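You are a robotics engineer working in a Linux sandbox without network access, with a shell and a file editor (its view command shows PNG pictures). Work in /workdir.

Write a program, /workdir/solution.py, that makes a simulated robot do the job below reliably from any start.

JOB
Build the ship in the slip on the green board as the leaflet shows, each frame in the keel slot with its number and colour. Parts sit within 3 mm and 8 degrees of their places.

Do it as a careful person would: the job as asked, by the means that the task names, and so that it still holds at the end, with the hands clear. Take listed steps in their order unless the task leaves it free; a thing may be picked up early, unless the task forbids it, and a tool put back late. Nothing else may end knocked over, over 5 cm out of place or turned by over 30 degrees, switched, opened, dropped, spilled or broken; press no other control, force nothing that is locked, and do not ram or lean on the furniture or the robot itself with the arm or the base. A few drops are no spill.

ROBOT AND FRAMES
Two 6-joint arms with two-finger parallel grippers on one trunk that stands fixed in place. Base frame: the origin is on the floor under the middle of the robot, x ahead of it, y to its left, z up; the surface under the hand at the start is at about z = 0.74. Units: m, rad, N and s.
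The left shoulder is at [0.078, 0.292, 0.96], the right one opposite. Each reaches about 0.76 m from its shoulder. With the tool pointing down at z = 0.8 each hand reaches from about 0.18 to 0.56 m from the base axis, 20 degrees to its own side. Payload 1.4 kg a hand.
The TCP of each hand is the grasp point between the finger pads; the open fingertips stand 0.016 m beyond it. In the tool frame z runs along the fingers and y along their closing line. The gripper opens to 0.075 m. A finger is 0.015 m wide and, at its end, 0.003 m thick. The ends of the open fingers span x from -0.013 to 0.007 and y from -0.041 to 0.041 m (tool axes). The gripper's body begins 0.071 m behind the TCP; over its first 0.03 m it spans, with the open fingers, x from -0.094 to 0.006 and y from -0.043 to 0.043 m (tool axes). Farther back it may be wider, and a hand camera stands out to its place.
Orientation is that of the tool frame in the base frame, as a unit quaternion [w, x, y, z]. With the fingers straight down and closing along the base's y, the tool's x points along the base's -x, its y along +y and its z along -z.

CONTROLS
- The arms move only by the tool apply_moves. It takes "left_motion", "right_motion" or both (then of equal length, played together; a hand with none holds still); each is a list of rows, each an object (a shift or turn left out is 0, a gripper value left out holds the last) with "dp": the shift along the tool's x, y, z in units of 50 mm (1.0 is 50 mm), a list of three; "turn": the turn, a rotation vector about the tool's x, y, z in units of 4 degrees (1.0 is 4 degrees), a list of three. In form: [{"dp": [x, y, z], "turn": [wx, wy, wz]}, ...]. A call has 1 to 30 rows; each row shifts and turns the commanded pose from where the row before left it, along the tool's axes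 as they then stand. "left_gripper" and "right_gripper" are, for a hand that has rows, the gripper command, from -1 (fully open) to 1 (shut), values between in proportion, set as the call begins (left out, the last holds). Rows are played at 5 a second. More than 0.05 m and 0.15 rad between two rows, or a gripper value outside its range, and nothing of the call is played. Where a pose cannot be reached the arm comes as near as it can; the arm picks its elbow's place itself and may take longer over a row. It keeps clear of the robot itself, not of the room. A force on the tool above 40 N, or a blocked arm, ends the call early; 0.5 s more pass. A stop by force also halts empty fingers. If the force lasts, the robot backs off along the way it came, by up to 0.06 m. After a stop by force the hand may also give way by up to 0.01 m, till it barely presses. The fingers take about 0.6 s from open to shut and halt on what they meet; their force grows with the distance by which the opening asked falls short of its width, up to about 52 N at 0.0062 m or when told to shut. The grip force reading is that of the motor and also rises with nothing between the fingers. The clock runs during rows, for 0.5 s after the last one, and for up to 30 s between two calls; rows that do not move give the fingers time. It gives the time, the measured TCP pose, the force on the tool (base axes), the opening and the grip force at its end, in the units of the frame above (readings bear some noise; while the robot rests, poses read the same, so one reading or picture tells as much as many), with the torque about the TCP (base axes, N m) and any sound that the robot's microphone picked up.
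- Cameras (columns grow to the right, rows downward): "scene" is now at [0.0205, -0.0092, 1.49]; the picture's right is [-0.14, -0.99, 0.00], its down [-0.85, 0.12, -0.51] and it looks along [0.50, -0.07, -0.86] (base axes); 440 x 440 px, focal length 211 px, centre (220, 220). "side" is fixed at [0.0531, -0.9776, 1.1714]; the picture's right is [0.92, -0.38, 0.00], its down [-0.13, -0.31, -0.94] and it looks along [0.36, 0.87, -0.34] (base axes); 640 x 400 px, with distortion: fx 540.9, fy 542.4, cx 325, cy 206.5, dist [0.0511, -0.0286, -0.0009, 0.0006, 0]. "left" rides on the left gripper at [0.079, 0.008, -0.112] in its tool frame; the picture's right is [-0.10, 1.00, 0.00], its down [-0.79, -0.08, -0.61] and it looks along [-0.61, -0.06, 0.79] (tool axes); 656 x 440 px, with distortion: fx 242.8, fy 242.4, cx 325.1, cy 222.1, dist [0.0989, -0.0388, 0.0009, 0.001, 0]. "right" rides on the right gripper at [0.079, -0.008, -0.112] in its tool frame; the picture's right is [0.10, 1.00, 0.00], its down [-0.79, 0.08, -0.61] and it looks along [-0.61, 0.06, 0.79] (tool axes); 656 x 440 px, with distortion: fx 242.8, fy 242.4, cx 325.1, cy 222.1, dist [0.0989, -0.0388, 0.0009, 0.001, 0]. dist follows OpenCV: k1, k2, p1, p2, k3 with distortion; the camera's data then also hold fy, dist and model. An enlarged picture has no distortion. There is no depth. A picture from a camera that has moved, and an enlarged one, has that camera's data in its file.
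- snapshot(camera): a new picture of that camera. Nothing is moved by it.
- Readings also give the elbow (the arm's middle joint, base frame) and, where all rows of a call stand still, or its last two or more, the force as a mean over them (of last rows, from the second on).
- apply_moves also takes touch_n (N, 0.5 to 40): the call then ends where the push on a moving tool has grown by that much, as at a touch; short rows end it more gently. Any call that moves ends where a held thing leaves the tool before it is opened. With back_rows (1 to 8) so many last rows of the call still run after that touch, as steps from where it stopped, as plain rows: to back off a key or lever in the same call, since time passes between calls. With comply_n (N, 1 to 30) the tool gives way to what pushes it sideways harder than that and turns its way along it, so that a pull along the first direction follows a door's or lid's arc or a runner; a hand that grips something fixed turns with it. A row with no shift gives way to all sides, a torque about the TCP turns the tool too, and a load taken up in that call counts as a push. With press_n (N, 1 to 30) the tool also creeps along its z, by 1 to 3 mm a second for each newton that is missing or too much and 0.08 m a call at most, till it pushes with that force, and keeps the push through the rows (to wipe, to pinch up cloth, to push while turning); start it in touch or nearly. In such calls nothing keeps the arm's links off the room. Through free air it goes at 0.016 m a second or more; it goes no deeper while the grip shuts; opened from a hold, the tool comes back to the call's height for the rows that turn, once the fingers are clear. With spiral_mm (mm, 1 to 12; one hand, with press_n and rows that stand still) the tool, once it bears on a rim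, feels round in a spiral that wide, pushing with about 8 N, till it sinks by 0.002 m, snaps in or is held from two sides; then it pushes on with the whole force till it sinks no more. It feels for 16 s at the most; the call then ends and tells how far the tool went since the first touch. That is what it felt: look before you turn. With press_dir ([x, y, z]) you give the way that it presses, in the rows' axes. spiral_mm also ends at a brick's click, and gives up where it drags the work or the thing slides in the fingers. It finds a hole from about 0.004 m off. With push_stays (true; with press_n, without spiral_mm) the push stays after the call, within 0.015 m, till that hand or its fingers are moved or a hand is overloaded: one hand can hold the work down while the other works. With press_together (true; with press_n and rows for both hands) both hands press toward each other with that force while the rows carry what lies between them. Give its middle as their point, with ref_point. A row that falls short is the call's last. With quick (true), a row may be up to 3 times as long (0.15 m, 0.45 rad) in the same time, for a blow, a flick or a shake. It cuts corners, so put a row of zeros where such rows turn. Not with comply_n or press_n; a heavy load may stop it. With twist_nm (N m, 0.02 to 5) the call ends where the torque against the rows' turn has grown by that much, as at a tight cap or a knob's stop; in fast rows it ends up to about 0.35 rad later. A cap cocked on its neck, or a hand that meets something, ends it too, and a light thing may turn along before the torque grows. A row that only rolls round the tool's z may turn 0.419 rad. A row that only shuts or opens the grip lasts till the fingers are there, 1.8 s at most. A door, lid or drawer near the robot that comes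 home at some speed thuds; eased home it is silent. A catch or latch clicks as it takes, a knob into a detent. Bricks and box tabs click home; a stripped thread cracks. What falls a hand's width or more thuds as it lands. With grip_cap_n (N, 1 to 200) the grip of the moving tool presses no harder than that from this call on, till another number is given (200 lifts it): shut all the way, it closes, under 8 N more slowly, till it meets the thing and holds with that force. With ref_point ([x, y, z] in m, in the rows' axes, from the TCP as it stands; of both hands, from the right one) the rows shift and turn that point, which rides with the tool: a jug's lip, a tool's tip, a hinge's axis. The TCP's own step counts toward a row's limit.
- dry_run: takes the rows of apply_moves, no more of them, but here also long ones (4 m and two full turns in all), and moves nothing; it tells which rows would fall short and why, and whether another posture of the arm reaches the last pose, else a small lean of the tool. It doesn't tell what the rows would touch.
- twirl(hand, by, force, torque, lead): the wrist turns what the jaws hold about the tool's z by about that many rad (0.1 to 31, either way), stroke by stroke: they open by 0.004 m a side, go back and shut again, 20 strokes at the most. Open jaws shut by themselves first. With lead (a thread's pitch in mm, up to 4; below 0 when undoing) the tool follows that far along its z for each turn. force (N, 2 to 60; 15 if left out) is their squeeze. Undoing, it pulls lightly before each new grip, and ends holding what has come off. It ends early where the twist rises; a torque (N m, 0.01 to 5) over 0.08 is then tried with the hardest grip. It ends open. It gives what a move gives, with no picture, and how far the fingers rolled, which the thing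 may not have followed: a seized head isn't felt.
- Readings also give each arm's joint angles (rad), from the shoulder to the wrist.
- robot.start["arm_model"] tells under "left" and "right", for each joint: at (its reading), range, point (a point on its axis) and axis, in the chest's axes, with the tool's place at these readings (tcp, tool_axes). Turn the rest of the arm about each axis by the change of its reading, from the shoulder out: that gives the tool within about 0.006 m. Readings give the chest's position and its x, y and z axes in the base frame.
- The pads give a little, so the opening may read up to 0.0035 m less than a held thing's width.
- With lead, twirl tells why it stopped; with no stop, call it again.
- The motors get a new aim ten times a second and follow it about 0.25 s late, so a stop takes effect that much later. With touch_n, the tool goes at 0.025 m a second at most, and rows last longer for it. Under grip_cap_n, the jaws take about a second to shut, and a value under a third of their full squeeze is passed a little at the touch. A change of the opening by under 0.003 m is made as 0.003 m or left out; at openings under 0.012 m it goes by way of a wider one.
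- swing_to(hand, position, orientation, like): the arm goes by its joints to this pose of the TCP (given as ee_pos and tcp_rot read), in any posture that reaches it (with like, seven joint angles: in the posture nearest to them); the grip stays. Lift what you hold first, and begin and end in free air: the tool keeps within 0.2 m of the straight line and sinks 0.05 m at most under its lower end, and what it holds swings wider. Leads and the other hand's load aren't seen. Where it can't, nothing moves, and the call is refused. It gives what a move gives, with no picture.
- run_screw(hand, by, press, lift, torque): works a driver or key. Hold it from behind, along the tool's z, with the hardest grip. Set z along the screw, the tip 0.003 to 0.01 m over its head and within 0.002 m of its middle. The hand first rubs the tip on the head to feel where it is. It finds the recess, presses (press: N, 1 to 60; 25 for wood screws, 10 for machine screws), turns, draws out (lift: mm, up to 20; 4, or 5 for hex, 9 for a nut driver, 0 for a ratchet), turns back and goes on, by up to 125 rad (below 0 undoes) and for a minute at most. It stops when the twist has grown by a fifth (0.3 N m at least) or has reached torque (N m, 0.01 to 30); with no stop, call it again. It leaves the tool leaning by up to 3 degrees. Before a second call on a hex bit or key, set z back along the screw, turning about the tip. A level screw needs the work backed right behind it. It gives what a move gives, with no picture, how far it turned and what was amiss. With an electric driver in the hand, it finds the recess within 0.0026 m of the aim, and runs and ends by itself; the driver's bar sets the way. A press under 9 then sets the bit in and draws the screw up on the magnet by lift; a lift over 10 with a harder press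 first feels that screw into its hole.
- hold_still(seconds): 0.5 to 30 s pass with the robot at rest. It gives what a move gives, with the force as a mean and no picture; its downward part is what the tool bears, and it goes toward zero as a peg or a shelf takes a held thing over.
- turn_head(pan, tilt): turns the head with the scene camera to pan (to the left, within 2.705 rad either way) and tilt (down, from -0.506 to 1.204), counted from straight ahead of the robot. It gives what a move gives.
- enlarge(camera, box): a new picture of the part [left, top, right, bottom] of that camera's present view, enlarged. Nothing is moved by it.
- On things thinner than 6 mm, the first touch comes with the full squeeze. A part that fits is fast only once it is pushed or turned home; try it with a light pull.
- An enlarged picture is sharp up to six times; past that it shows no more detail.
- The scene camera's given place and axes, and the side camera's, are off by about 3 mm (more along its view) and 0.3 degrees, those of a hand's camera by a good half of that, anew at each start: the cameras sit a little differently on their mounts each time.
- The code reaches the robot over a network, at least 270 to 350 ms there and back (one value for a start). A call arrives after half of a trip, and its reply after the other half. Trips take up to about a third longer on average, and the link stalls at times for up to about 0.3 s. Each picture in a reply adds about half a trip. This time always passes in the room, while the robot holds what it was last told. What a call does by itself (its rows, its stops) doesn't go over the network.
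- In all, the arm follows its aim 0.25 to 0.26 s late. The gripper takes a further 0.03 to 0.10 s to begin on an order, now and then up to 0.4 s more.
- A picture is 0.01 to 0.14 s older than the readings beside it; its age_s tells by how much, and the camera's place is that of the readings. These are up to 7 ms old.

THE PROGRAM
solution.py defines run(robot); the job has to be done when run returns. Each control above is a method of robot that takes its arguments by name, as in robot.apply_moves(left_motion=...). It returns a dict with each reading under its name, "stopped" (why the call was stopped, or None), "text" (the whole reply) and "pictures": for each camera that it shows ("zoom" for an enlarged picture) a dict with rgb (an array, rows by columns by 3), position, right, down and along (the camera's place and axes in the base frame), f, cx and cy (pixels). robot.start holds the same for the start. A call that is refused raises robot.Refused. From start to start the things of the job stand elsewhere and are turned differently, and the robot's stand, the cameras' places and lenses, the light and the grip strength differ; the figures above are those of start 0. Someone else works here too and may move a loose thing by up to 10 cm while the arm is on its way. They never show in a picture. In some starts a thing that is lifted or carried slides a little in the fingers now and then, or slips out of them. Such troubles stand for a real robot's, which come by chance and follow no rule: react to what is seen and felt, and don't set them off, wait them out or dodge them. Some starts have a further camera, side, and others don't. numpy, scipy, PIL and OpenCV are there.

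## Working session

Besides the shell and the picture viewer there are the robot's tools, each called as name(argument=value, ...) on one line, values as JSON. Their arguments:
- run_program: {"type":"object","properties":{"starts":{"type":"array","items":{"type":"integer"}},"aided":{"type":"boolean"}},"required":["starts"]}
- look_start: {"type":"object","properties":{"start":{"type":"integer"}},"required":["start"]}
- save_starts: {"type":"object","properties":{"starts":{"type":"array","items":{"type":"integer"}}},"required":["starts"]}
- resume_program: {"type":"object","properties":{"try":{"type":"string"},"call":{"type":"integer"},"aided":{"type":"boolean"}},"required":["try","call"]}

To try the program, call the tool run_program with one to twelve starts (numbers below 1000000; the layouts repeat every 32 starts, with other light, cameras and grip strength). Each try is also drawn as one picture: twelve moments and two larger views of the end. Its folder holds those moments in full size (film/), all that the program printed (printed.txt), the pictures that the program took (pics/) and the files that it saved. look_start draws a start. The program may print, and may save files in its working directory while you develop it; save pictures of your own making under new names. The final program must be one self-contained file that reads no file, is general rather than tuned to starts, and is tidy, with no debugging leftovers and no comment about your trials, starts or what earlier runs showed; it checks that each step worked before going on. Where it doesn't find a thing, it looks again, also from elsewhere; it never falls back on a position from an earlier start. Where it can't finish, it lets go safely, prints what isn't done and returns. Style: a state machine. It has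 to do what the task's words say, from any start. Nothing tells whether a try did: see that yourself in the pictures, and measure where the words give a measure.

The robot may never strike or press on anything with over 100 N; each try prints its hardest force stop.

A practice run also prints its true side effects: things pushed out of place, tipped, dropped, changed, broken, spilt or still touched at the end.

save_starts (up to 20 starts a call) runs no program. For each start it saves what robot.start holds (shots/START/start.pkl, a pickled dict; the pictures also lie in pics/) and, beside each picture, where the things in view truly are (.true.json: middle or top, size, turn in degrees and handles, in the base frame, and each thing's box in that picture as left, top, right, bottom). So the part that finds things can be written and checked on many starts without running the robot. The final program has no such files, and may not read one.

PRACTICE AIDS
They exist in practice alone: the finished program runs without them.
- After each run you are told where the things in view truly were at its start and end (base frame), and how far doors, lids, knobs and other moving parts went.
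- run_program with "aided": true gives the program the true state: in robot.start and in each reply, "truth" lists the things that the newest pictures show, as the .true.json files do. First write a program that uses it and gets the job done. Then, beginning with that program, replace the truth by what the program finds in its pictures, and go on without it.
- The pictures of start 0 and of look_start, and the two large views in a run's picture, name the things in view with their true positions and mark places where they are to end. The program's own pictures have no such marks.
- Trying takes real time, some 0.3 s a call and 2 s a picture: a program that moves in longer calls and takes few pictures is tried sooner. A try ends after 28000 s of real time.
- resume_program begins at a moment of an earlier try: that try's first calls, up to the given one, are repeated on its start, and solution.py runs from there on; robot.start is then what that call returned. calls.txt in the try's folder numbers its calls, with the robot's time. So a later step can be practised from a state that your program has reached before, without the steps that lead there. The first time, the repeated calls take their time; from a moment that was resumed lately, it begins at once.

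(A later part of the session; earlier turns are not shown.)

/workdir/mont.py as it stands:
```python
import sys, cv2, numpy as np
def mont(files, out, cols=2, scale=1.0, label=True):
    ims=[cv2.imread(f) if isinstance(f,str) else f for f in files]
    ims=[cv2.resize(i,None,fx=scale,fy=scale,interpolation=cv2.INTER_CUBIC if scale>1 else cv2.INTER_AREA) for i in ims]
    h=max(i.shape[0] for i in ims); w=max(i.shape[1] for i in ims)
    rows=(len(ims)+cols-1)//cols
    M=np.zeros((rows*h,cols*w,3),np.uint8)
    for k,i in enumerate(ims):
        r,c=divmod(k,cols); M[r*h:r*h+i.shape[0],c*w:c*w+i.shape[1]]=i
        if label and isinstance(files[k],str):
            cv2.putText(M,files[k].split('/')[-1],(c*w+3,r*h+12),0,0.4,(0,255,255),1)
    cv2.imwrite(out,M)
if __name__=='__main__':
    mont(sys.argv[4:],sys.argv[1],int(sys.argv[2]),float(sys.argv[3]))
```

run_program(starts=[0,1,2,3,4,5,6,7])

```text
start 0: the program ran to its end; ended at 8 s after 7 calls; force stops 0; side effects: none; picture: runs/010_start0/film.png
truly, at the start (base frame, m): plywood keel middle [0.33, -0.096, 0.783], turned -90.0 degrees; number one frame middle [0.37, 0.269, 0.773], turned -90.0 degrees; number two frame middle [0.51, 0.223, 0.773], turned -90.0 degrees; number three frame middle [0.37, 0.177, 0.773], turned -90.0 degrees; number four frame middle [0.51, 0.315, 0.773], turned -90.0 degrees; number five frame middle [0.37, 0.315, 0.773], turned -90.0 degrees; number six frame middle [0.51, 0.177, 0.773], turned -90.0 degrees; number seven frame middle [0.37, 0.223, 0.773], turned -90.0 degrees; number eight frame middle [0.51, 0.269, 0.773], turned -90.0 degrees; number nine frame middle [0.51, 0.131, 0.773], turned -90.0 degrees; aft deck middle [0.57,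 -0.399, 0.755], turned 16.0 degrees; fore deck middle [0.43, -0.398, 0.755], turned -90.0 degrees; white deckhouse middle [0.275, -0.192, 0.759], turned -112.0 degrees; cargo grating middle [0.391, -0.271, 0.755], turned 133.0 degrees; brass capstan middle [0.452, -0.504, 0.756], turned -150.0 degrees; water cask middle [0.4, 0.13, 0.755], turned 150.0 degrees
truly, at the end (base frame, m): plywood keel middle [0.33, -0.096, 0.783], turned -90.0 degrees; number one frame middle [0.37, 0.269, 0.773], turned -90.0 degrees; number two frame middle [0.51, 0.223, 0.773], turned -90.0 degrees; number three frame middle [0.37, 0.177, 0.773], turned -90.0 degrees; number four frame middle [0.51, 0.315, 0.773], turned -90.0 degrees; number five frame middle [0.37, 0.315, 0.773], turned -90.0 degrees; number six frame middle [0.51, 0.177, 0.773], turned -90.0 degrees; number seven frame middle [0.37, 0.223, 0.773], turned -90.0 degrees; number eight frame middle [0.51, 0.269, 0.773], turned -90.0 degrees; number nine frame middle [0.51, 0.131, 0.773], turned -90.0 degrees; aft deck middle [0.57, -0.399, 0.755], turned 16.0 degrees; fore deck middle [0.43, -0.398, 0.755], turned -90.0 degrees; white deckhouse middle [0.275, -0.192, 0.759], turned -112.0 degrees; cargo grating middle [0.391, -0.271, 0.755], turned 133.0 degrees; brass capstan middle [0.452, -0.504, 0.756], turned -150.0 degrees; water cask middle [0.4, 0.13, 0.755], turned 150.0 degrees
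[ 0.475 -0.095  0.745] 0.69936204
[255, 162, 362, 269]
[190, 177, 285, 273]
[108, 185, 208, 285]

start 1: the program ran to its end; ended at 7 s after 7 calls; force stops 0; side effects: none; picture: runs/010_start1/film.png
truly, at the start (base frame, m): plywood keel middle [0.38, -0.046, 0.783], turned -90.0 degrees; number one frame middle [0.42, 0.319, 0.773], turned -90.0 degrees; number two frame middle [0.56, 0.273, 0.773], turned -90.0 degrees; number three frame middle [0.42, 0.227, 0.773], turned -90.0 degrees; number four frame middle [0.56, 0.365, 0.773], turned -90.0 degrees; number five frame middle [0.42, 0.365, 0.773], turned -90.0 degrees; number six frame middle [0.56, 0.227, 0.773], turned -90.0 degrees; number seven frame middle [0.42, 0.273, 0.773], turned -90.0 degrees; number eight frame middle [0.56, 0.319, 0.773], turned -90.0 degrees; number nine frame middle [0.56, 0.181, 0.773], turned -90.0 degrees; aft deck middle [0.648, -0.351, 0.755], turned -29.0 degrees; fore deck middle [0.48, -0.348, 0.755], turned -90.0 degrees; white deckhouse middle [0.401, -0.276, 0.759], turned -112.0 degrees; cargo grating middle [0.307, -0.467, 0.754], turned 12.0 degrees; brass capstan middle [0.41, -0.442, 0.756], turned 111.0 degrees; water cask middle [0.35, -0.181, 0.755], turned -113.0 degrees
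truly, at the end (base frame, m): plywood keel middle [0.38, -0.046, 0.783], turned -90.0 degrees; number one frame middle [0.42, 0.319, 0.773], turned -90.0 degrees; number two frame middle [0.56, 0.273, 0.773], turned -90.0 degrees; number three frame middle [0.42, 0.227, 0.773], turned -90.0 degrees; number four frame middle [0.56, 0.365, 0.773], turned -90.0 degrees; number five frame middle [0.42, 0.365, 0.773], turned -90.0 degrees; number six frame middle [0.56, 0.227, 0.773], turned -90.0 degrees; number seven frame middle [0.42, 0.273, 0.773], turned -90.0 degrees; number eight frame middle [0.56, 0.319, 0.773], turned -90.0 degrees; number nine frame middle [0.56, 0.181, 0.773], turned -90.0 degrees; aft deck middle [0.648, -0.351, 0.755], turned -29.0 degrees; fore deck middle [0.48, -0.348, 0.755], turned -90.0 degrees; white deckhouse middle [0.401, -0.276, 0.759], turned -112.0 degrees; cargo grating middle [0.307, -0.467, 0.754], turned 12.0 degrees; brass capstan middle [0.41, -0.442, 0.756], turned 111.0 degrees; water cask middle [0.35, -0.181, 0.755], turned -113.0 degrees
[ 0.52  -0.035  0.745] 0.6830587
[238, 165, 328, 254]
[181, 178, 261, 258]
[108, 184, 192, 268]

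start 2: the program ran to its end; ended at 7 s after 7 calls; force stops 0; side effects: none; picture: runs/010_start2/film.png
truly, at the start (base frame, m): plywood keel middle [0.38, -0.096, 0.783], turned -90.0 degrees; number one frame middle [0.42, 0.269, 0.773], turned -90.0 degrees; number two frame middle [0.56, 0.223, 0.773], turned -90.0 degrees; number three frame middle [0.42, 0.177, 0.773], turned -90.0 degrees; number four frame middle [0.56, 0.315, 0.773], turned -90.0 degrees; number five frame middle [0.42, 0.315, 0.773], turned -90.0 degrees; number six frame middle [0.56, 0.177, 0.773], turned -90.0 degrees; number seven frame middle [0.42, 0.223, 0.773], turned -90.0 degrees; number eight frame middle [0.56, 0.269, 0.773], turned -90.0 degrees; number nine frame middle [0.56, 0.131, 0.773], turned -90.0 degrees; aft deck middle [0.612, -0.388, 0.755], turned -88.0 degrees; fore deck middle [0.422, -0.369, 0.755], turned -16.0 degrees; white deckhouse middle [0.429, -0.138, 0.759], turned -124.0 degrees; cargo grating middle [0.429, -0.266, 0.755], turned -62.0 degrees; brass capstan middle [0.398, -0.501, 0.756], turned -179.0 degrees; water cask middle [0.631, -0.152, 0.755], turned 68.0 degrees
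truly, at the end (base frame, m): plywood keel middle [0.38, -0.096, 0.783], turned -90.0 degrees; number one frame middle [0.42, 0.269, 0.773], turned -90.0 degrees; number two frame middle [0.56, 0.223, 0.773], turned -90.0 degrees; number three frame middle [0.42, 0.177, 0.773], turned -90.0 degrees; number four frame middle [0.56, 0.315, 0.773], turned -90.0 degrees; number five frame middle [0.42, 0.315, 0.773], turned -90.0 degrees; number six frame middle [0.56, 0.177, 0.773], turned -90.0 degrees; number seven frame middle [0.42, 0.223, 0.773], turned -90.0 degrees; number eight frame middle [0.56, 0.269, 0.773], turned -90.0 degrees; number nine frame middle [0.56, 0.131, 0.773], turned -90.0 degrees; aft deck middle [0.612, -0.388, 0.755], turned -88.0 degrees; fore deck middle [0.422, -0.369, 0.755], turned -16.0 degrees; white deckhouse middle [0.429, -0.138, 0.759], turned -124.0 degrees; cargo grating middle [0.429, -0.266, 0.755], turned -62.0 degrees; brass capstan middle [0.398, -0.501, 0.756], turned -179.0 degrees; water cask middle [0.631, -0.152, 0.755], turned 68.0 degrees
[ 0.52  -0.085  0.745] 0.61828816
[244, 169, 324, 250]
[193, 180, 267, 253]
[132, 188, 206, 261]

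start 3: the program ran to its end; ended at 6 s after 7 calls; force stops 0; side effects: none; picture: runs/010_start3/film.png
truly, at the start (base frame, m): plywood keel middle [0.38, -0.096, 0.783], turned -90.0 degrees; number one frame middle [0.42, 0.269, 0.773], turned -90.0 degrees; number two frame middle [0.56, 0.223, 0.773], turned -90.0 degrees; number three frame middle [0.42, 0.177, 0.773], turned -90.0 degrees; number four frame middle [0.56, 0.315, 0.773], turned -90.0 degrees; number five frame middle [0.42, 0.315, 0.773], turned -90.0 degrees; number six frame middle [0.56, 0.177, 0.773], turned -90.0 degrees; number seven frame middle [0.42, 0.223, 0.773], turned -90.0 degrees; number eight frame middle [0.56, 0.269, 0.773], turned -90.0 degrees; number nine frame middle [0.56, 0.131, 0.773], turned -90.0 degrees; aft deck middle [0.611, -0.4, 0.755], turned 81.0 degrees; fore deck middle [0.48, -0.398, 0.755], turned -90.0 degrees; white deckhouse middle [0.416, -0.23, 0.759], turned 94.0 degrees; cargo grating middle [0.406, -0.406, 0.755], turned 29.0 degrees; brass capstan middle [0.526, -0.505, 0.756], turned 159.0 degrees; water cask middle [0.454, -0.296, 0.755], turned -151.0 degrees
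truly, at the end (base frame, m): plywood keel middle [0.38, -0.096, 0.783], turned -90.0 degrees; number one frame middle [0.42, 0.269, 0.773], turned -90.0 degrees; number two frame middle [0.56, 0.223, 0.773], turned -90.0 degrees; number three frame middle [0.42, 0.177, 0.773], turned -90.0 degrees; number four frame middle [0.56, 0.315, 0.773], turned -90.0 degrees; number five frame middle [0.42, 0.315, 0.773], turned -90.0 degrees; number six frame middle [0.56, 0.177, 0.773], turned -90.0 degrees; number seven frame middle [0.42, 0.223, 0.773], turned -90.0 degrees; number eight frame middle [0.56, 0.269, 0.773], turned -90.0 degrees; number nine frame middle [0.56, 0.131, 0.773], turned -90.0 degrees; aft deck middle [0.611, -0.4, 0.755], turned 81.0 degrees; fore deck middle [0.48, -0.398, 0.755], turned -90.0 degrees; white deckhouse middle [0.416, -0.23, 0.759], turned 94.0 degrees; cargo grating middle [0.406, -0.406, 0.755], turned 29.0 degrees; brass capstan middle [0.526, -0.505, 0.756], turned 159.0 degrees; water cask middle [0.454, -0.296, 0.755], turned -151.0 degrees
[ 0.52  -0.09   0.745] 0.70645046
[252, 153, 358, 259]
[187, 168, 282, 263]
[106, 177, 203, 274]

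start 4: the program ran to its end; ended at 7 s after 7 calls; force stops 0; side effects: none; picture: runs/010_start4/film.png
truly, at the start (base frame, m): plywood keel middle [0.33, -0.146, 0.783], turned -90.0 degrees; number one frame middle [0.37, 0.219, 0.773], turned -90.0 degrees; number two frame middle [0.51, 0.173, 0.773], turned -90.0 degrees; number three frame middle [0.37, 0.127, 0.773], turned -90.0 degrees; number four frame middle [0.51, 0.265, 0.773], turned -90.0 degrees; number five frame middle [0.37, 0.265, 0.773], turned -90.0 degrees; number six frame middle [0.51, 0.127, 0.773], turned -90.0 degrees; number seven frame middle [0.37, 0.173, 0.773], turned -90.0 degrees; number eight frame middle [0.51, 0.219, 0.773], turned -90.0 degrees; number nine frame middle [0.51, 0.081, 0.773], turned -90.0 degrees; aft deck middle [0.605, -0.456, 0.754], turned 63.0 degrees; fore deck middle [0.39, -0.584, 0.754], turned -83.0 degrees; white deckhouse middle [0.377, -0.218, 0.759], turned -125.0 degrees; cargo grating middle [0.296, -0.262, 0.755], turned -102.0 degrees; brass capstan middle [0.331, -0.382, 0.756], turned 162.0 degrees; water cask middle [0.575, -0.209, 0.755], turned 88.0 degrees
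truly, at the end (base frame, m): plywood keel middle [0.33, -0.146, 0.783], turned -90.0 degrees; number one frame middle [0.37, 0.219, 0.773], turned -90.0 degrees; number two frame middle [0.51, 0.173, 0.773], turned -90.0 degrees; number three frame middle [0.37, 0.127, 0.773], turned -90.0 degrees; number four frame middle [0.51, 0.265, 0.773], turned -90.0 degrees; number five frame middle [0.37, 0.265, 0.773], turned -90.0 degrees; number six frame middle [0.51, 0.127, 0.773], turned -90.0 degrees; number seven frame middle [0.37, 0.173, 0.773], turned -90.0 degrees; number eight frame middle [0.51, 0.219, 0.773], turned -90.0 degrees; number nine frame middle [0.51, 0.081, 0.773], turned -90.0 degrees; aft deck middle [0.605, -0.456, 0.754], turned 63.0 degrees; fore deck middle [0.39, -0.584, 0.754], turned -83.0 degrees; white deckhouse middle [0.377, -0.218, 0.759], turned -125.0 degrees; cargo grating middle [0.296, -0.262, 0.755], turned -102.0 degrees; brass capstan middle [0.331, -0.382, 0.756], turned 162.0 degrees; water cask middle [0.575, -0.209, 0.755], turned 88.0 degrees
[ 0.47  -0.13   0.745] 0.72722846
[266, 157, 382, 274]
[195, 173, 300, 278]
[110, 183, 218, 291]

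start 5: the program ran to its end; ended at 7 s after 7 calls; force stops 0; side effects: none; picture: runs/010_start5/film.png
truly, at the start (base frame, m): plywood keel middle [0.33, -0.146, 0.783], turned -90.0 degrees; number one frame middle [0.37, 0.219, 0.773], turned -90.0 degrees; number two frame middle [0.51, 0.173, 0.773], turned -90.0 degrees; number three frame middle [0.37, 0.127, 0.773], turned -90.0 degrees; number four frame middle [0.51, 0.265, 0.773], turned -90.0 degrees; number five frame middle [0.37, 0.265, 0.773], turned -90.0 degrees; number six frame middle [0.51, 0.127, 0.773], turned -90.0 degrees; number seven frame middle [0.37, 0.173, 0.773], turned -90.0 degrees; number eight frame middle [0.51, 0.219, 0.773], turned -90.0 degrees; number nine frame middle [0.51, 0.081, 0.773], turned -90.0 degrees; aft deck middle [0.596, -0.482, 0.755], turned 51.0 degrees; fore deck middle [0.453, -0.472, 0.755], turned 89.0 degrees; white deckhouse middle [0.284, -0.239, 0.759], turned -32.0 degrees; cargo grating middle [0.277, -0.541, 0.755], turned -154.0 degrees; brass capstan middle [0.428, -0.326, 0.756], turned -176.0 degrees; water cask middle [0.578, 0.069, 0.755], turned -146.0 degrees
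truly, at the end (base frame, m): plywood keel middle [0.33, -0.146, 0.783], turned -90.0 degrees; number one frame middle [0.37, 0.219, 0.773], turned -90.0 degrees; number two frame middle [0.51, 0.173, 0.773], turned -90.0 degrees; number three frame middle [0.37, 0.127, 0.773], turned -90.0 degrees; number four frame middle [0.51, 0.265, 0.773], turned -90.0 degrees; number five frame middle [0.37, 0.265, 0.773], turned -90.0 degrees; number six frame middle [0.51, 0.127, 0.773], turned -90.0 degrees; number seven frame middle [0.37, 0.173, 0.773], turned -90.0 degrees; number eight frame middle [0.51, 0.219, 0.773], turned -90.0 degrees; number nine frame middle [0.51, 0.081, 0.773], turned -90.0 degrees; aft deck middle [0.596, -0.482, 0.755], turned 51.0 degrees; fore deck middle [0.453, -0.472, 0.755], turned 89.0 degrees; white deckhouse middle [0.284, -0.239, 0.759], turned -32.0 degrees; cargo grating middle [0.277, -0.541, 0.755], turned -154.0 degrees; brass capstan middle [0.428, -0.326, 0.756], turned -176.0 degrees; water cask middle [0.578, 0.069, 0.755], turned -146.0 degrees
[ 0.47  -0.14   0.745] 0.684432
[259, 169, 353, 263]
[203, 182, 287, 267]
[135, 190, 221, 276]

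start 6: the program ran to its end; ended at 7 s after 7 calls; force stops 0; side effects: none; picture: runs/010_start6/film.png
truly, at the start (base frame, m): plywood keel middle [0.33, -0.046, 0.783], turned -90.0 degrees; number one frame middle [0.37, 0.319, 0.773], turned -90.0 degrees; number two frame middle [0.51, 0.273, 0.773], turned -90.0 degrees; number three frame middle [0.37, 0.227, 0.773], turned -90.0 degrees; number four frame middle [0.51, 0.365, 0.773], turned -90.0 degrees; number five frame middle [0.37, 0.365, 0.773], turned -90.0 degrees; number six frame middle [0.51, 0.227, 0.773], turned -90.0 degrees; number seven frame middle [0.37, 0.273, 0.773], turned -90.0 degrees; number eight frame middle [0.51, 0.319, 0.773], turned -90.0 degrees; number nine frame middle [0.51, 0.181, 0.773], turned -90.0 degrees; aft deck middle [0.591, -0.364, 0.755], turned -35.0 degrees; fore deck middle [0.43, -0.348, 0.755], turned -90.0 degrees; white deckhouse middle [0.271, -0.181, 0.759], turned -96.0 degrees; cargo grating middle [0.267, -0.325, 0.755], turned 175.0 degrees; brass capstan middle [0.372, -0.206, 0.756], turned 124.0 degrees; water cask middle [0.56, -0.093, 0.755], turned -118.0 degrees
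truly, at the end (base frame, m): plywood keel middle [0.33, -0.046, 0.783], turned -90.0 degrees; number one frame middle [0.37, 0.319, 0.773], turned -90.0 degrees; number two frame middle [0.51, 0.273, 0.773], turned -90.0 degrees; number three frame middle [0.37, 0.227, 0.773], turned -90.0 degrees; number four frame middle [0.51, 0.365, 0.773], turned -90.0 degrees; number five frame middle [0.37, 0.365, 0.773], turned -90.0 degrees; number six frame middle [0.51, 0.227, 0.773], turned -90.0 degrees; number seven frame middle [0.37, 0.273, 0.773], turned -90.0 degrees; number eight frame middle [0.51, 0.319, 0.773], turned -90.0 degrees; number nine frame middle [0.51, 0.181, 0.773], turned -90.0 degrees; aft deck middle [0.591, -0.364, 0.755], turned -35.0 degrees; fore deck middle [0.43, -0.348, 0.755], turned -90.0 degrees; white deckhouse middle [0.271, -0.181, 0.759], turned -96.0 degrees; cargo grating middle [0.267, -0.325, 0.755], turned 175.0 degrees; brass capstan middle [0.372, -0.206, 0.756], turned 124.0 degrees; water cask middle [0.56, -0.093, 0.755], turned -118.0 degrees
[ 0.47  -0.035  0.745] 0.6306929
[244, 162, 357, 275]
[171, 178, 275, 281]
[80, 186, 189, 295]

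start 7: the program ran to its end; ended at 8 s after 7 calls; force stops 0; side effects: none; picture: runs/010_start7/film.png
truly, at the start (base frame, m): plywood keel middle [0.23, -0.096, 0.783], turned -90.0 degrees; number one frame middle [0.27, 0.269, 0.773], turned -90.0 degrees; number two frame middle [0.41, 0.223, 0.773], turned -90.0 degrees; number three frame middle [0.27, 0.177, 0.773], turned -90.0 degrees; number four frame middle [0.41, 0.315, 0.773], turned -90.0 degrees; number five frame middle [0.27, 0.315, 0.773], turned -90.0 degrees; number six frame middle [0.41, 0.177, 0.773], turned -90.0 degrees; number seven frame middle [0.27, 0.223, 0.773], turned -90.0 degrees; number eight frame middle [0.41, 0.269, 0.773], turned -90.0 degrees; number nine frame middle [0.41, 0.131, 0.773], turned -90.0 degrees; aft deck middle [0.469, -0.395, 0.755], turned 144.0 degrees; fore deck middle [0.33, -0.398, 0.755], turned -90.0 degrees; white deckhouse middle [0.167, -0.471, 0.759], turned -155.0 degrees; cargo grating middle [0.333, -0.272, 0.755], turned -97.0 degrees; brass capstan middle [0.418, -0.268, 0.756], turned -173.0 degrees; water cask middle [0.315, 0.118, 0.755], turned -32.0 degrees
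truly, at the end (base frame, m): plywood keel middle [0.23, -0.096, 0.783], turned -90.0 degrees; number one frame middle [0.27, 0.269, 0.773], turned -90.0 degrees; number two frame middle [0.41, 0.223, 0.773], turned -90.0 degrees; number three frame middle [0.27, 0.177, 0.773], turned -90.0 degrees; number four frame middle [0.41, 0.315, 0.773], turned -90.0 degrees; number five frame middle [0.27, 0.315, 0.773], turned -90.0 degrees; number six frame middle [0.41, 0.177, 0.773], turned -90.0 degrees; number seven frame middle [0.27, 0.223, 0.773], turned -90.0 degrees; number eight frame middle [0.41, 0.269, 0.773], turned -90.0 degrees; number nine frame middle [0.41, 0.131, 0.773], turned -90.0 degrees; aft deck middle [0.469, -0.395, 0.755], turned 144.0 degrees; fore deck middle [0.33, -0.398, 0.755], turned -90.0 degrees; white deckhouse middle [0.167, -0.471, 0.759], turned -155.0 degrees; cargo grating middle [0.333, -0.272, 0.755], turned -97.0 degrees; brass capstan middle [0.418, -0.268, 0.756], turned -173.0 degrees; water cask middle [0.315, 0.118, 0.755], turned -32.0 degrees
[ 0.37  -0.09   0.745] 0.5843523
[253, 187, 351, 285]
[193, 200, 284, 291]
[117, 207, 214, 304]
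```

run_program(starts=[8,9,10,11,12,13,14,15])

```text
start 8: the program ran to its end; ended at 8 s after 7 calls; force stops 0; side effects: none; picture: runs/011_start8/film.png
truly, at the start (base frame, m): plywood keel middle [0.28, -0.146, 0.783], turned -90.0 degrees; number one frame middle [0.32, 0.219, 0.773], turned -90.0 degrees; number two frame middle [0.46, 0.173, 0.773], turned -90.0 degrees; number three frame middle [0.32, 0.127, 0.773], turned -90.0 degrees; number four frame middle [0.46, 0.265, 0.773], turned -90.0 degrees; number five frame middle [0.32, 0.265, 0.773], turned -90.0 degrees; number six frame middle [0.46, 0.127, 0.773], turned -90.0 degrees; number seven frame middle [0.32, 0.173, 0.773], turned -90.0 degrees; number eight frame middle [0.46, 0.219, 0.773], turned -90.0 degrees; number nine frame middle [0.46, 0.081, 0.773], turned -90.0 degrees; aft deck middle [0.492, -0.524, 0.755], turned -105.0 degrees; fore deck middle [0.362, -0.477, 0.755], turned 94.0 degrees; white deckhouse middle [0.217, -0.298, 0.759], turned -151.0 degrees; cargo grating middle [0.24, -0.442, 0.755], turned 149.0 degrees; brass capstan middle [0.232, -0.577, 0.751], turned 91.0 degrees; water cask middle [0.558, 0.125, 0.75], turned 121.0 degrees
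truly, at the end (base frame, m): plywood keel middle [0.28, -0.146, 0.783], turned -90.0 degrees; number one frame middle [0.32, 0.219, 0.773], turned -90.0 degrees; number two frame middle [0.46, 0.173, 0.773], turned -90.0 degrees; number three frame middle [0.32, 0.127, 0.773], turned -90.0 degrees; number four frame middle [0.46, 0.265, 0.773], turned -90.0 degrees; number five frame middle [0.32, 0.265, 0.773], turned -90.0 degrees; number six frame middle [0.46, 0.127, 0.773], turned -90.0 degrees; number seven frame middle [0.32, 0.173, 0.773], turned -90.0 degrees; number eight frame middle [0.46, 0.219, 0.773], turned -90.0 degrees; number nine frame middle [0.46, 0.081, 0.773], turned -90.0 degrees; aft deck middle [0.492, -0.524, 0.755], turned -105.0 degrees; fore deck middle [0.362, -0.477, 0.755], turned 94.0 degrees; white deckhouse middle [0.217, -0.298, 0.759], turned -151.0 degrees; cargo grating middle [0.24, -0.442, 0.755], turned 149.0 degrees; brass capstan middle [0.232, -0.577, 0.751], turned 91.0 degrees; water cask middle [0.558, 0.125, 0.75], turned 121.0 degrees
[ 0.425 -0.135  0.745] 0.59888357
[257, 179, 347, 269]
[204, 192, 284, 273]
[138, 199, 222, 283]

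start 9: the program ran to its end; ended at 9 s after 7 calls; force stops 0; side effects: none; picture: runs/011_start9/film.png
truly, at the start (base frame, m): plywood keel middle [0.28, -0.196, 0.783], turned -90.0 degrees; number one frame middle [0.32, 0.169, 0.773], turned -90.0 degrees; number two frame middle [0.46, 0.123, 0.773], turned -90.0 degrees; number three frame middle [0.32, 0.077, 0.773], turned -90.0 degrees; number four frame middle [0.46, 0.215, 0.773], turned -90.0 degrees; number five frame middle [0.32, 0.215, 0.773], turned -90.0 degrees; number six frame middle [0.46, 0.077, 0.773], turned -90.0 degrees; number seven frame middle [0.32, 0.123, 0.773], turned -90.0 degrees; number eight frame middle [0.46, 0.169, 0.773], turned -90.0 degrees; number nine frame middle [0.46, 0.031, 0.773], turned -90.0 degrees; aft deck middle [0.507, -0.592, 0.755], turned 41.0 degrees; fore deck middle [0.348, -0.561, 0.755], turned 82.0 degrees; white deckhouse middle [0.218, -0.203, 0.759], turned -70.0 degrees; cargo grating middle [0.345, -0.391, 0.755], turned 173.0 degrees; brass capstan middle [0.227, -0.535, 0.756], turned 148.0 degrees; water cask middle [0.25, -0.34, 0.755], turned -69.0 degrees
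truly, at the end (base frame, m): plywood keel middle [0.28, -0.196, 0.783], turned -90.0 degrees; number one frame middle [0.32, 0.169, 0.773], turned -90.0 degrees; number two frame middle [0.46, 0.123, 0.773], turned -90.0 degrees; number three frame middle [0.32, 0.077, 0.773], turned -90.0 degrees; number four frame middle [0.46, 0.215, 0.773], turned -90.0 degrees; number five frame middle [0.32, 0.215, 0.773], turned -90.0 degrees; number six frame middle [0.46, 0.077, 0.773], turned -90.0 degrees; number seven frame middle [0.32, 0.123, 0.773], turned -90.0 degrees; number eight frame middle [0.46, 0.169, 0.773], turned -90.0 degrees; number nine frame middle [0.46, 0.031, 0.773], turned -90.0 degrees; aft deck middle [0.507, -0.592, 0.755], turned 41.0 degrees; fore deck middle [0.348, -0.561, 0.755], turned 82.0 degrees; white deckhouse middle [0.218, -0.203, 0.759], turned -70.0 degrees; cargo grating middle [0.345, -0.391, 0.755], turned 173.0 degrees; brass capstan middle [0.227, -0.535, 0.756], turned 148.0 degrees; water cask middle [0.25, -0.34, 0.755], turned -69.0 degrees
[ 0.425 -0.18   0.745] 0.74206984
[276, 166, 390, 280]
[209, 182, 312, 285]
[130, 192, 235, 297]

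start 10: the program ran to its end; ended at 7 s after 7 calls; force stops 0; side effects: none; picture: runs/011_start10/film.png
truly, at the start (base frame, m): plywood keel middle [0.33, 0.004, 0.783], turned -90.0 degrees; number one frame middle [0.37, 0.369, 0.773], turned -90.0 degrees; number two frame middle [0.51, 0.323, 0.773], turned -90.0 degrees; number three frame middle [0.37, 0.277, 0.773], turned -90.0 degrees; number four frame middle [0.51, 0.415, 0.773], turned -90.0 degrees; number five frame middle [0.37, 0.415, 0.773], turned -90.0 degrees; number six frame middle [0.51, 0.277, 0.773], turned -90.0 degrees; number seven frame middle [0.37, 0.323, 0.773], turned -90.0 degrees; number eight frame middle [0.51, 0.369, 0.773], turned -90.0 degrees; number nine frame middle [0.51, 0.231, 0.773], turned -90.0 degrees; aft deck middle [0.613, -0.374, 0.754], turned 124.0 degrees; fore deck middle [0.356, -0.412, 0.755], turned 83.0 degrees; white deckhouse middle [0.267, -0.285, 0.759], turned -28.0 degrees; cargo grating middle [0.46, -0.421, 0.754], turned 69.0 degrees; brass capstan middle [0.604, -0.247, 0.751], turned 144.0 degrees; water cask middle [0.372, 0.039, 0.755], turned -178.0 degrees
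truly, at the end (base frame, m): plywood keel middle [0.33, 0.004, 0.783], turned -90.0 degrees; number one frame middle [0.37, 0.369, 0.773], turned -90.0 degrees; number two frame middle [0.51, 0.323, 0.773], turned -90.0 degrees; number three frame middle [0.37, 0.277, 0.773], turned -90.0 degrees; number four frame middle [0.51, 0.415, 0.773], turned -90.0 degrees; number five frame middle [0.37, 0.415, 0.773], turned -90.0 degrees; number six frame middle [0.51, 0.277, 0.773], turned -90.0 degrees; number seven frame middle [0.37, 0.323, 0.773], turned -90.0 degrees; number eight frame middle [0.51, 0.369, 0.773], turned -90.0 degrees; number nine frame middle [0.51, 0.231, 0.773], turned -90.0 degrees; aft deck middle [0.613, -0.374, 0.754], turned 124.0 degrees; fore deck middle [0.356, -0.412, 0.755], turned 83.0 degrees; white deckhouse middle [0.267, -0.285, 0.759], turned -28.0 degrees; cargo grating middle [0.46, -0.421, 0.754], turned 69.0 degrees; brass capstan middle [0.604, -0.247, 0.751], turned 144.0 degrees; water cask middle [0.372, 0.039, 0.755], turned -178.0 degrees
[0.475 0.015 0.745] 0.64287615
[230, 174, 321, 265]
[169, 185, 254, 271]
[92, 192, 182, 282]

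start 11: the program ran to its end; ended at 7 s after 7 calls; force stops 0; side effects: none; picture: runs/011_start11/film.png
truly, at the start (base frame, m): plywood keel middle [0.38, -0.096, 0.783], turned -90.0 degrees; number one frame middle [0.42, 0.269, 0.773], turned -90.0 degrees; number two frame middle [0.56, 0.223, 0.773], turned -90.0 degrees; number three frame middle [0.42, 0.177, 0.773], turned -90.0 degrees; number four frame middle [0.56, 0.315, 0.773], turned -90.0 degrees; number five frame middle [0.42, 0.315, 0.773], turned -90.0 degrees; number six frame middle [0.56, 0.177, 0.773], turned -90.0 degrees; number seven frame middle [0.42, 0.223, 0.773], turned -90.0 degrees; number eight frame middle [0.56, 0.269, 0.773], turned -90.0 degrees; number nine frame middle [0.56, 0.131, 0.773], turned -90.0 degrees; aft deck middle [0.617, -0.437, 0.755], turned 64.0 degrees; fore deck middle [0.48, -0.398, 0.755], turned -90.0 degrees; white deckhouse middle [0.337, -0.35, 0.759], turned -136.0 degrees; cargo grating middle [0.39, -0.453, 0.755], turned -15.0 degrees; brass capstan middle [0.301, -0.468, 0.751], turned -106.0 degrees; water cask middle [0.637, -0.07, 0.755], turned 61.0 degrees
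truly, at the end (base frame, m): plywood keel middle [0.38, -0.096, 0.783], turned -90.0 degrees; number one frame middle [0.42, 0.269, 0.773], turned -90.0 degrees; number two frame middle [0.56, 0.223, 0.773], turned -90.0 degrees; number three frame middle [0.42, 0.177, 0.773], turned -90.0 degrees; number four frame middle [0.56, 0.315, 0.773], turned -90.0 degrees; number five frame middle [0.42, 0.315, 0.773], turned -90.0 degrees; number six frame middle [0.56, 0.177, 0.773], turned -90.0 degrees; number seven frame middle [0.42, 0.223, 0.773], turned -90.0 degrees; number eight frame middle [0.56, 0.269, 0.773], turned -90.0 degrees; number nine frame middle [0.56, 0.131, 0.773], turned -90.0 degrees; aft deck middle [0.617, -0.437, 0.755], turned 64.0 degrees; fore deck middle [0.48, -0.398, 0.755], turned -90.0 degrees; white deckhouse middle [0.337, -0.35, 0.759], turned -136.0 degrees; cargo grating middle [0.39, -0.453, 0.755], turned -15.0 degrees; brass capstan middle [0.301, -0.468, 0.751], turned -106.0 degrees; water cask middle [0.637, -0.07, 0.755], turned 61.0 degrees
[ 0.515 -0.085  0.745] 0.68456495
[244, 170, 325, 251]
[194, 181, 267, 254]
[132, 188, 206, 263]

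start 12: the program ran to its end; ended at 8 s after 7 calls; force stops 0; side effects: none; picture: runs/011_start12/film.png
truly, at the start (base frame, m): plywood keel middle [0.28, -0.146, 0.783], turned -90.0 degrees; number one frame middle [0.32, 0.219, 0.773], turned -90.0 degrees; number two frame middle [0.46, 0.173, 0.773], turned -90.0 degrees; number three frame middle [0.32, 0.127, 0.773], turned -90.0 degrees; number four frame middle [0.46, 0.265, 0.773], turned -90.0 degrees; number five frame middle [0.32, 0.265, 0.773], turned -90.0 degrees; number six frame middle [0.46, 0.127, 0.773], turned -90.0 degrees; number seven frame middle [0.32, 0.173, 0.773], turned -90.0 degrees; number eight frame middle [0.46, 0.219, 0.773], turned -90.0 degrees; number nine frame middle [0.46, 0.081, 0.773], turned -90.0 degrees; aft deck middle [0.479, -0.471, 0.755], turned 5.0 degrees; fore deck middle [0.315, -0.534, 0.755], turned 88.0 degrees; white deckhouse middle [0.316, -0.374, 0.759], turned 149.0 degrees; cargo grating middle [0.207, -0.31, 0.754], turned 69.0 degrees; brass capstan middle [0.428, -0.578, 0.751], turned -134.0 degrees; water cask middle [0.559, -0.128, 0.75], turned -78.0 degrees
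truly, at the end (base frame, m): plywood keel middle [0.28, -0.146, 0.783], turned -90.0 degrees; number one frame middle [0.32, 0.219, 0.773], turned -90.0 degrees; number two frame middle [0.46, 0.173, 0.773], turned -90.0 degrees; number three frame middle [0.32, 0.127, 0.773], turned -90.0 degrees; number four frame middle [0.46, 0.265, 0.773], turned -90.0 degrees; number five frame middle [0.32, 0.265, 0.773], turned -90.0 degrees; number six frame middle [0.46, 0.127, 0.773], turned -90.0 degrees; number seven frame middle [0.32, 0.173, 0.773], turned -90.0 degrees; number eight frame middle [0.46, 0.219, 0.773], turned -90.0 degrees; number nine frame middle [0.46, 0.081, 0.773], turned -90.0 degrees; aft deck middle [0.479, -0.471, 0.755], turned 5.0 degrees; fore deck middle [0.315, -0.534, 0.755], turned 88.0 degrees; white deckhouse middle [0.316, -0.374, 0.759], turned 149.0 degrees; cargo grating middle [0.207, -0.31, 0.754], turned 69.0 degrees; brass capstan middle [0.428, -0.578, 0.751], turned -134.0 degrees; water cask middle [0.559, -0.128, 0.75], turned -78.0 degrees
[ 0.425 -0.135  0.745] 0.7262981
[261, 174, 361, 275]
[202, 189, 292, 279]
[128, 196, 222, 291]

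start 13: the program ran to its end; ended at 7 s after 7 calls; force stops 0; side effects: none; picture: runs/011_start13/film.png
truly, at the start (base frame, m): plywood keel middle [0.38, -0.046, 0.783], turned -90.0 degrees; number one frame middle [0.42, 0.319, 0.773], turned -90.0 degrees; number two frame middle [0.56, 0.273, 0.773], turned -90.0 degrees; number three frame middle [0.42, 0.227, 0.773], turned -90.0 degrees; number four frame middle [0.56, 0.365, 0.773], turned -90.0 degrees; number five frame middle [0.42, 0.365, 0.773], turned -90.0 degrees; number six frame middle [0.56, 0.227, 0.773], turned -90.0 degrees; number seven frame middle [0.42, 0.273, 0.773], turned -90.0 degrees; number eight frame middle [0.56, 0.319, 0.773], turned -90.0 degrees; number nine frame middle [0.56, 0.181, 0.773], turned -90.0 degrees; aft deck middle [0.625, -0.375, 0.755], turned 95.0 degrees; fore deck middle [0.48, -0.348, 0.755], turned -90.0 degrees; white deckhouse middle [0.306, -0.427, 0.758], turned -107.0 degrees; cargo grating middle [0.479, -0.48, 0.753], turned 145.0 degrees; brass capstan middle [0.444, -0.161, 0.756], turned 82.0 degrees; water cask middle [0.355, -0.159, 0.755], turned 121.0 degrees
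truly, at the end (base frame, m): plywood keel middle [0.38, -0.046, 0.783], turned -90.0 degrees; number one frame middle [0.42, 0.319, 0.773], turned -90.0 degrees; number two frame middle [0.56, 0.273, 0.773], turned -90.0 degrees; number three frame middle [0.42, 0.227, 0.773], turned -90.0 degrees; number four frame middle [0.56, 0.365, 0.773], turned -90.0 degrees; number five frame middle [0.42, 0.365, 0.773], turned -90.0 degrees; number six frame middle [0.56, 0.227, 0.773], turned -90.0 degrees; number seven frame middle [0.42, 0.273, 0.773], turned -90.0 degrees; number eight frame middle [0.56, 0.319, 0.773], turned -90.0 degrees; number nine frame middle [0.56, 0.181, 0.773], turned -90.0 degrees; aft deck middle [0.625, -0.375, 0.755], turned 95.0 degrees; fore deck middle [0.48, -0.348, 0.755], turned -90.0 degrees; white deckhouse middle [0.306, -0.427, 0.758], turned -107.0 degrees; cargo grating middle [0.479, -0.48, 0.753], turned 145.0 degrees; brass capstan middle [0.444, -0.161, 0.756], turned 82.0 degrees; water cask middle [0.355, -0.159, 0.755], turned 121.0 degrees
[ 0.52  -0.035  0.745] 0.6172249
[240, 159, 339, 258]
[177, 174, 265, 262]
[96, 181, 190, 274]

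start 14: the program ran to its end; ended at 7 s after 7 calls; force stops 0; side effects: none; picture: runs/011_start14/film.png
truly, at the start (base frame, m): plywood keel middle [0.38, 0.004, 0.783], turned -90.0 degrees; number one frame middle [0.42, 0.369, 0.773], turned -90.0 degrees; number two frame middle [0.56, 0.323, 0.773], turned -90.0 degrees; number three frame middle [0.42, 0.277, 0.773], turned -90.0 degrees; number four frame middle [0.56, 0.415, 0.773], turned -90.0 degrees; number five frame middle [0.42, 0.415, 0.773], turned -90.0 degrees; number six frame middle [0.56, 0.277, 0.773], turned -90.0 degrees; number seven frame middle [0.42, 0.323, 0.773], turned -90.0 degrees; number eight frame middle [0.56, 0.369, 0.773], turned -90.0 degrees; number nine frame middle [0.56, 0.231, 0.773], turned -90.0 degrees; aft deck middle [0.598, -0.37, 0.755], turned 11.0 degrees; fore deck middle [0.371, -0.406, 0.755], turned 148.0 degrees; white deckhouse middle [0.328, -0.005, 0.759], turned 148.0 degrees; cargo grating middle [0.336, -0.118, 0.755], turned 42.0 degrees; brass capstan middle [0.412, -0.037, 0.756], turned -38.0 degrees; water cask middle [0.505, 0.208, 0.755], turned 86.0 degrees
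truly, at the end (base frame, m): plywood keel middle [0.38, 0.004, 0.783], turned -90.0 degrees; number one frame middle [0.42, 0.369, 0.773], turned -90.0 degrees; number two frame middle [0.56, 0.323, 0.773], turned -90.0 degrees; number three frame middle [0.42, 0.277, 0.773], turned -90.0 degrees; number four frame middle [0.56, 0.415, 0.773], turned -90.0 degrees; number five frame middle [0.42, 0.415, 0.773], turned -90.0 degrees; number six frame middle [0.56, 0.277, 0.773], turned -90.0 degrees; number seven frame middle [0.42, 0.323, 0.773], turned -90.0 degrees; number eight frame middle [0.56, 0.369, 0.773], turned -90.0 degrees; number nine frame middle [0.56, 0.231, 0.773], turned -90.0 degrees; aft deck middle [0.598, -0.37, 0.755], turned 11.0 degrees; fore deck middle [0.371, -0.406, 0.755], turned 148.0 degrees; white deckhouse middle [0.328, -0.005, 0.759], turned 148.0 degrees; cargo grating middle [0.336, -0.118, 0.755], turned 42.0 degrees; brass capstan middle [0.412, -0.037, 0.756], turned -38.0 degrees; water cask middle [0.505, 0.208, 0.755], turned 86.0 degrees
[0.52  0.02  0.745] 0.59644693
[227, 170, 310, 253]
[171, 181, 248, 258]
[100, 187, 181, 268]

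start 15: the program ran to its end; ended at 7 s after 7 calls; force stops 0; side effects: none; picture: runs/011_start15/film.png
truly, at the start (base frame, m): plywood keel middle [0.33, -0.096, 0.783], turned -90.0 degrees; number one frame middle [0.37, 0.269, 0.773], turned -90.0 degrees; number two frame middle [0.51, 0.223, 0.773], turned -90.0 degrees; number three frame middle [0.37, 0.177, 0.773], turned -90.0 degrees; number four frame middle [0.51, 0.315, 0.773], turned -90.0 degrees; number five frame middle [0.37, 0.315, 0.773], turned -90.0 degrees; number six frame middle [0.51, 0.177, 0.773], turned -90.0 degrees; number seven frame middle [0.37, 0.223, 0.773], turned -90.0 degrees; number eight frame middle [0.51, 0.269, 0.773], turned -90.0 degrees; number nine frame middle [0.51, 0.131, 0.773], turned -90.0 degrees; aft deck middle [0.581, -0.418, 0.755], turned -45.0 degrees; fore deck middle [0.408, -0.49, 0.755], turned 93.0 degrees; white deckhouse middle [0.329, -0.409, 0.759], turned -103.0 degrees; cargo grating middle [0.256, -0.274, 0.754], turned -18.0 degrees; brass capstan middle [0.283, -0.501, 0.756], turned -52.0 degrees; water cask middle [0.38, 0.005, 0.755], turned 177.0 degrees
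truly, at the end (base frame, m): plywood keel middle [0.33, -0.096, 0.783], turned -90.0 degrees; number one frame middle [0.37, 0.269, 0.773], turned -90.0 degrees; number two frame middle [0.51, 0.223, 0.773], turned -90.0 degrees; number three frame middle [0.37, 0.177, 0.773], turned -90.0 degrees; number four frame middle [0.51, 0.315, 0.773], turned -90.0 degrees; number five frame middle [0.37, 0.315, 0.773], turned -90.0 degrees; number six frame middle [0.51, 0.177, 0.773], turned -90.0 degrees; number seven frame middle [0.37, 0.223, 0.773], turned -90.0 degrees; number eight frame middle [0.51, 0.269, 0.773], turned -90.0 degrees; number nine frame middle [0.51, 0.131, 0.773], turned -90.0 degrees; aft deck middle [0.581, -0.418, 0.755], turned -45.0 degrees; fore deck middle [0.408, -0.49, 0.755], turned 93.0 degrees; white deckhouse middle [0.329, -0.409, 0.759], turned -103.0 degrees; cargo grating middle [0.256, -0.274, 0.754], turned -18.0 degrees; brass capstan middle [0.283, -0.501, 0.756], turned -52.0 degrees; water cask middle [0.38, 0.005, 0.755], turned 177.0 degrees
[ 0.47  -0.075  0.745] 0.7314815
[250, 166, 352, 268]
[187, 181, 278, 272]
[107, 188, 203, 284]
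```

```bash
cd /workdir && ls runs/010_start7/pics; python3 - <<'E'
import pickle,cv2
from mont import mont
ims=[]
for r in ['010_start7','011_start8','010_start4']:
    L=pickle.load(open(f'runs/{r}/log.pkl','rb'))
    ims+= [p['rgb'][:,:,::-1].copy() for p in [L['whole']]+L['tiles'][::-1]]
mont(ims,'v/a.png',4)
E
```

```text
000_left.json
000_left.png
000_right.json
000_right.png
000_scene.json
000_scene.png
000_side.json
000_side.png
005_zoom.json
005_zoom.png
006_zoom.json
006_zoom.png
007_zoom.json
007_zoom.png
008_zoom.json
008_zoom.png
```

View /workdir/v/a.png

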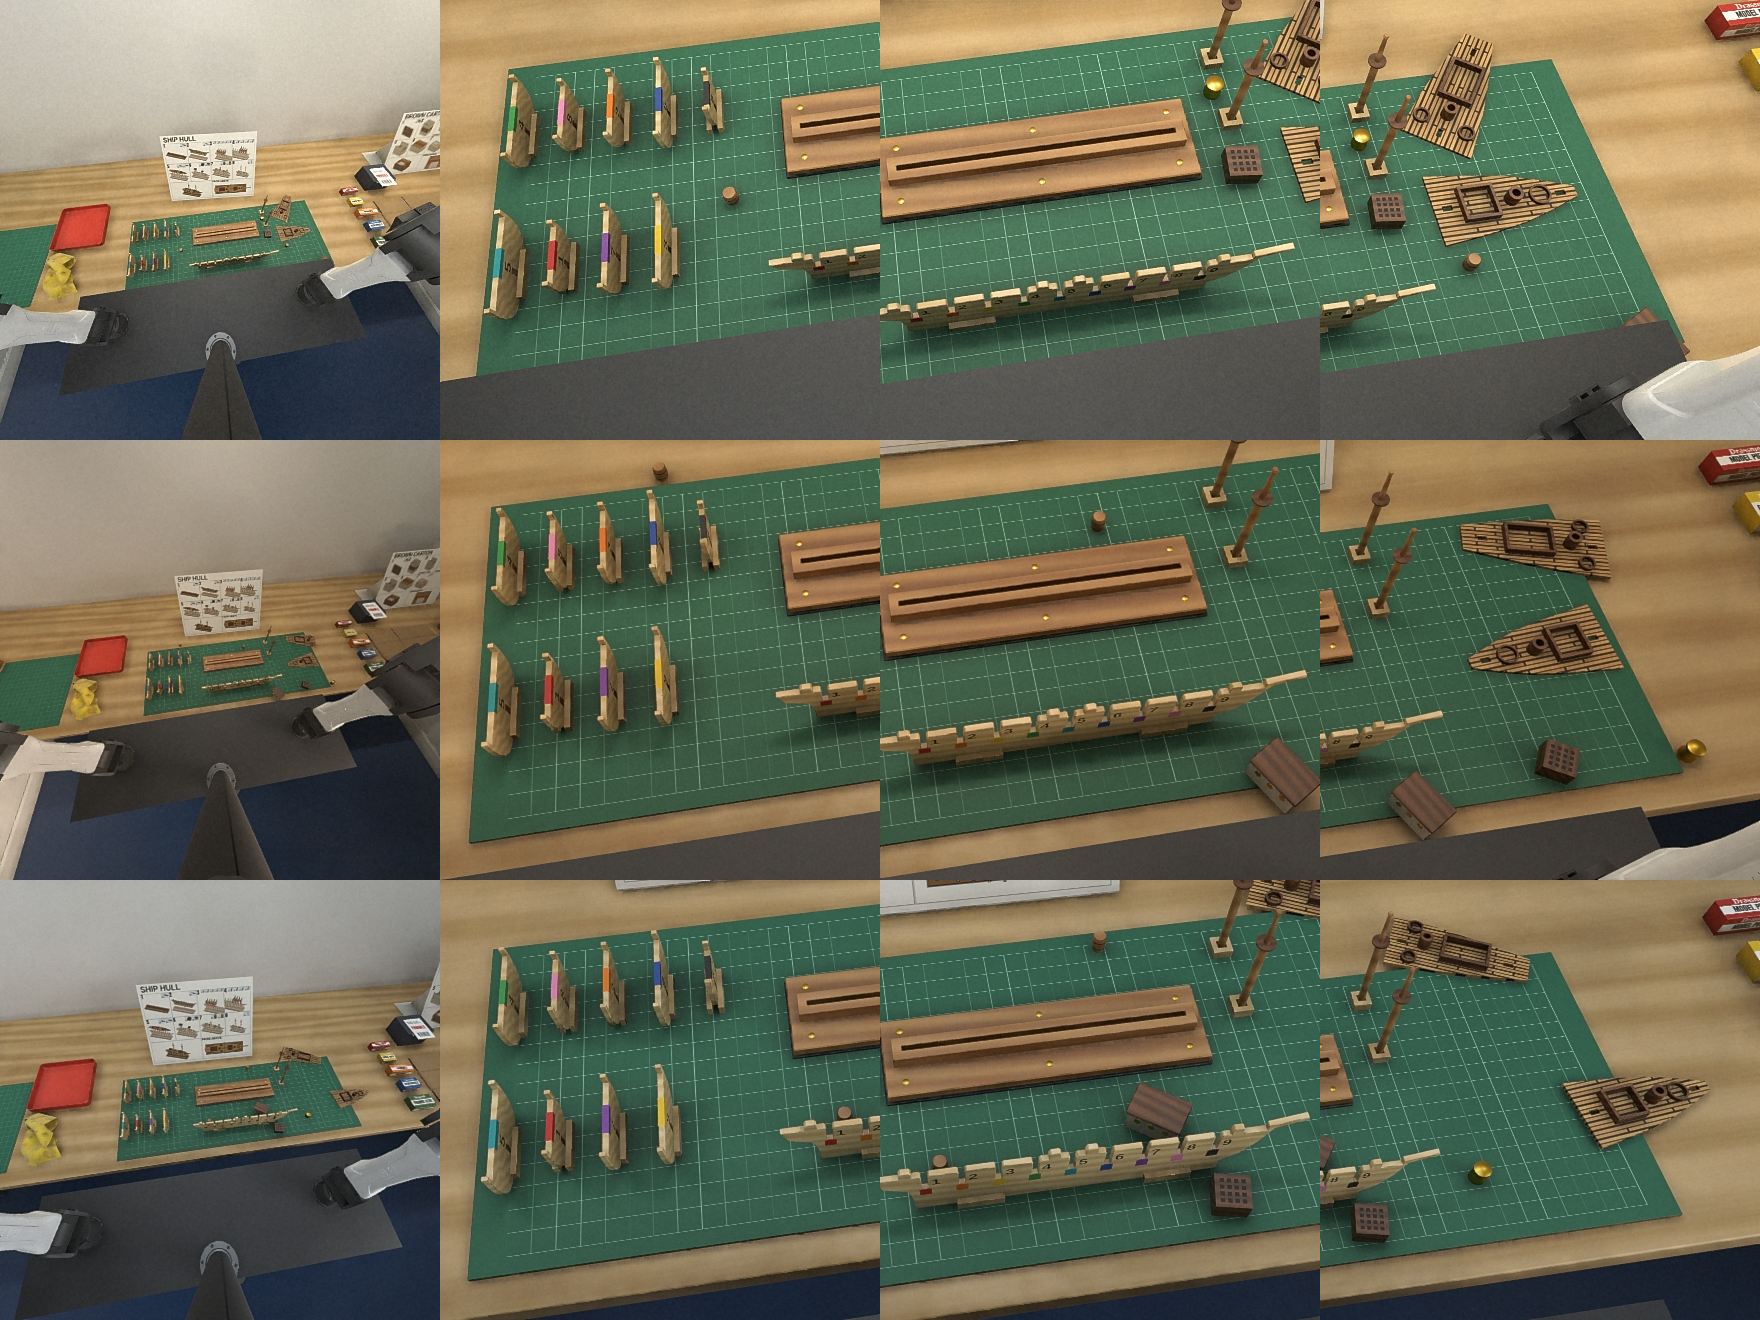

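```bash
cd /workdir && python3 - <<'E'
import pickle
L=pickle.load(open('runs/010_start7/log.pkl','rb'))
p=L['whole']; print(p['f'],p['cx'],p['cy'],p['rgb'].shape,p.keys())
for t,b in zip(L['tiles'],[[253, 187, 351, 285],[193, 200, 284, 291],[117, 207, 214, 304]]):
    s=440/(b[2]-b[0]); print(t['f'],t['cx'],t['cy'],t['rgb'].shape, '|', p['f']*s,(220-b[0])*s,(220-b[1])*s, t['right'],p['right'])
E
```

```text
179.3 220.0 220.0 (440, 440, 3) dict_keys(['position', 'right', 'down', 'along', 'f', 'cx', 'cy', 'age_s', 'rgb'])
804.9 -148.2 148.2 (440, 440, 3) | 805.0204081632653 -148.16326530612244 148.16326530612244 [-0.1509 -0.9885  0.    ] [-0.1509 -0.9885  0.    ]
866.8 130.5 96.7 (440, 440, 3) | 866.945054945055 130.54945054945054 96.7032967032967 [-0.1509 -0.9885  0.    ] [-0.1509 -0.9885  0.    ]
813.2 467.2 59.0 (440, 440, 3) | 813.319587628866 467.2164948453608 58.96907216494845 [-0.1509 -0.9885  0.    ] [-0.1509 -0.9885  0.    ]
```

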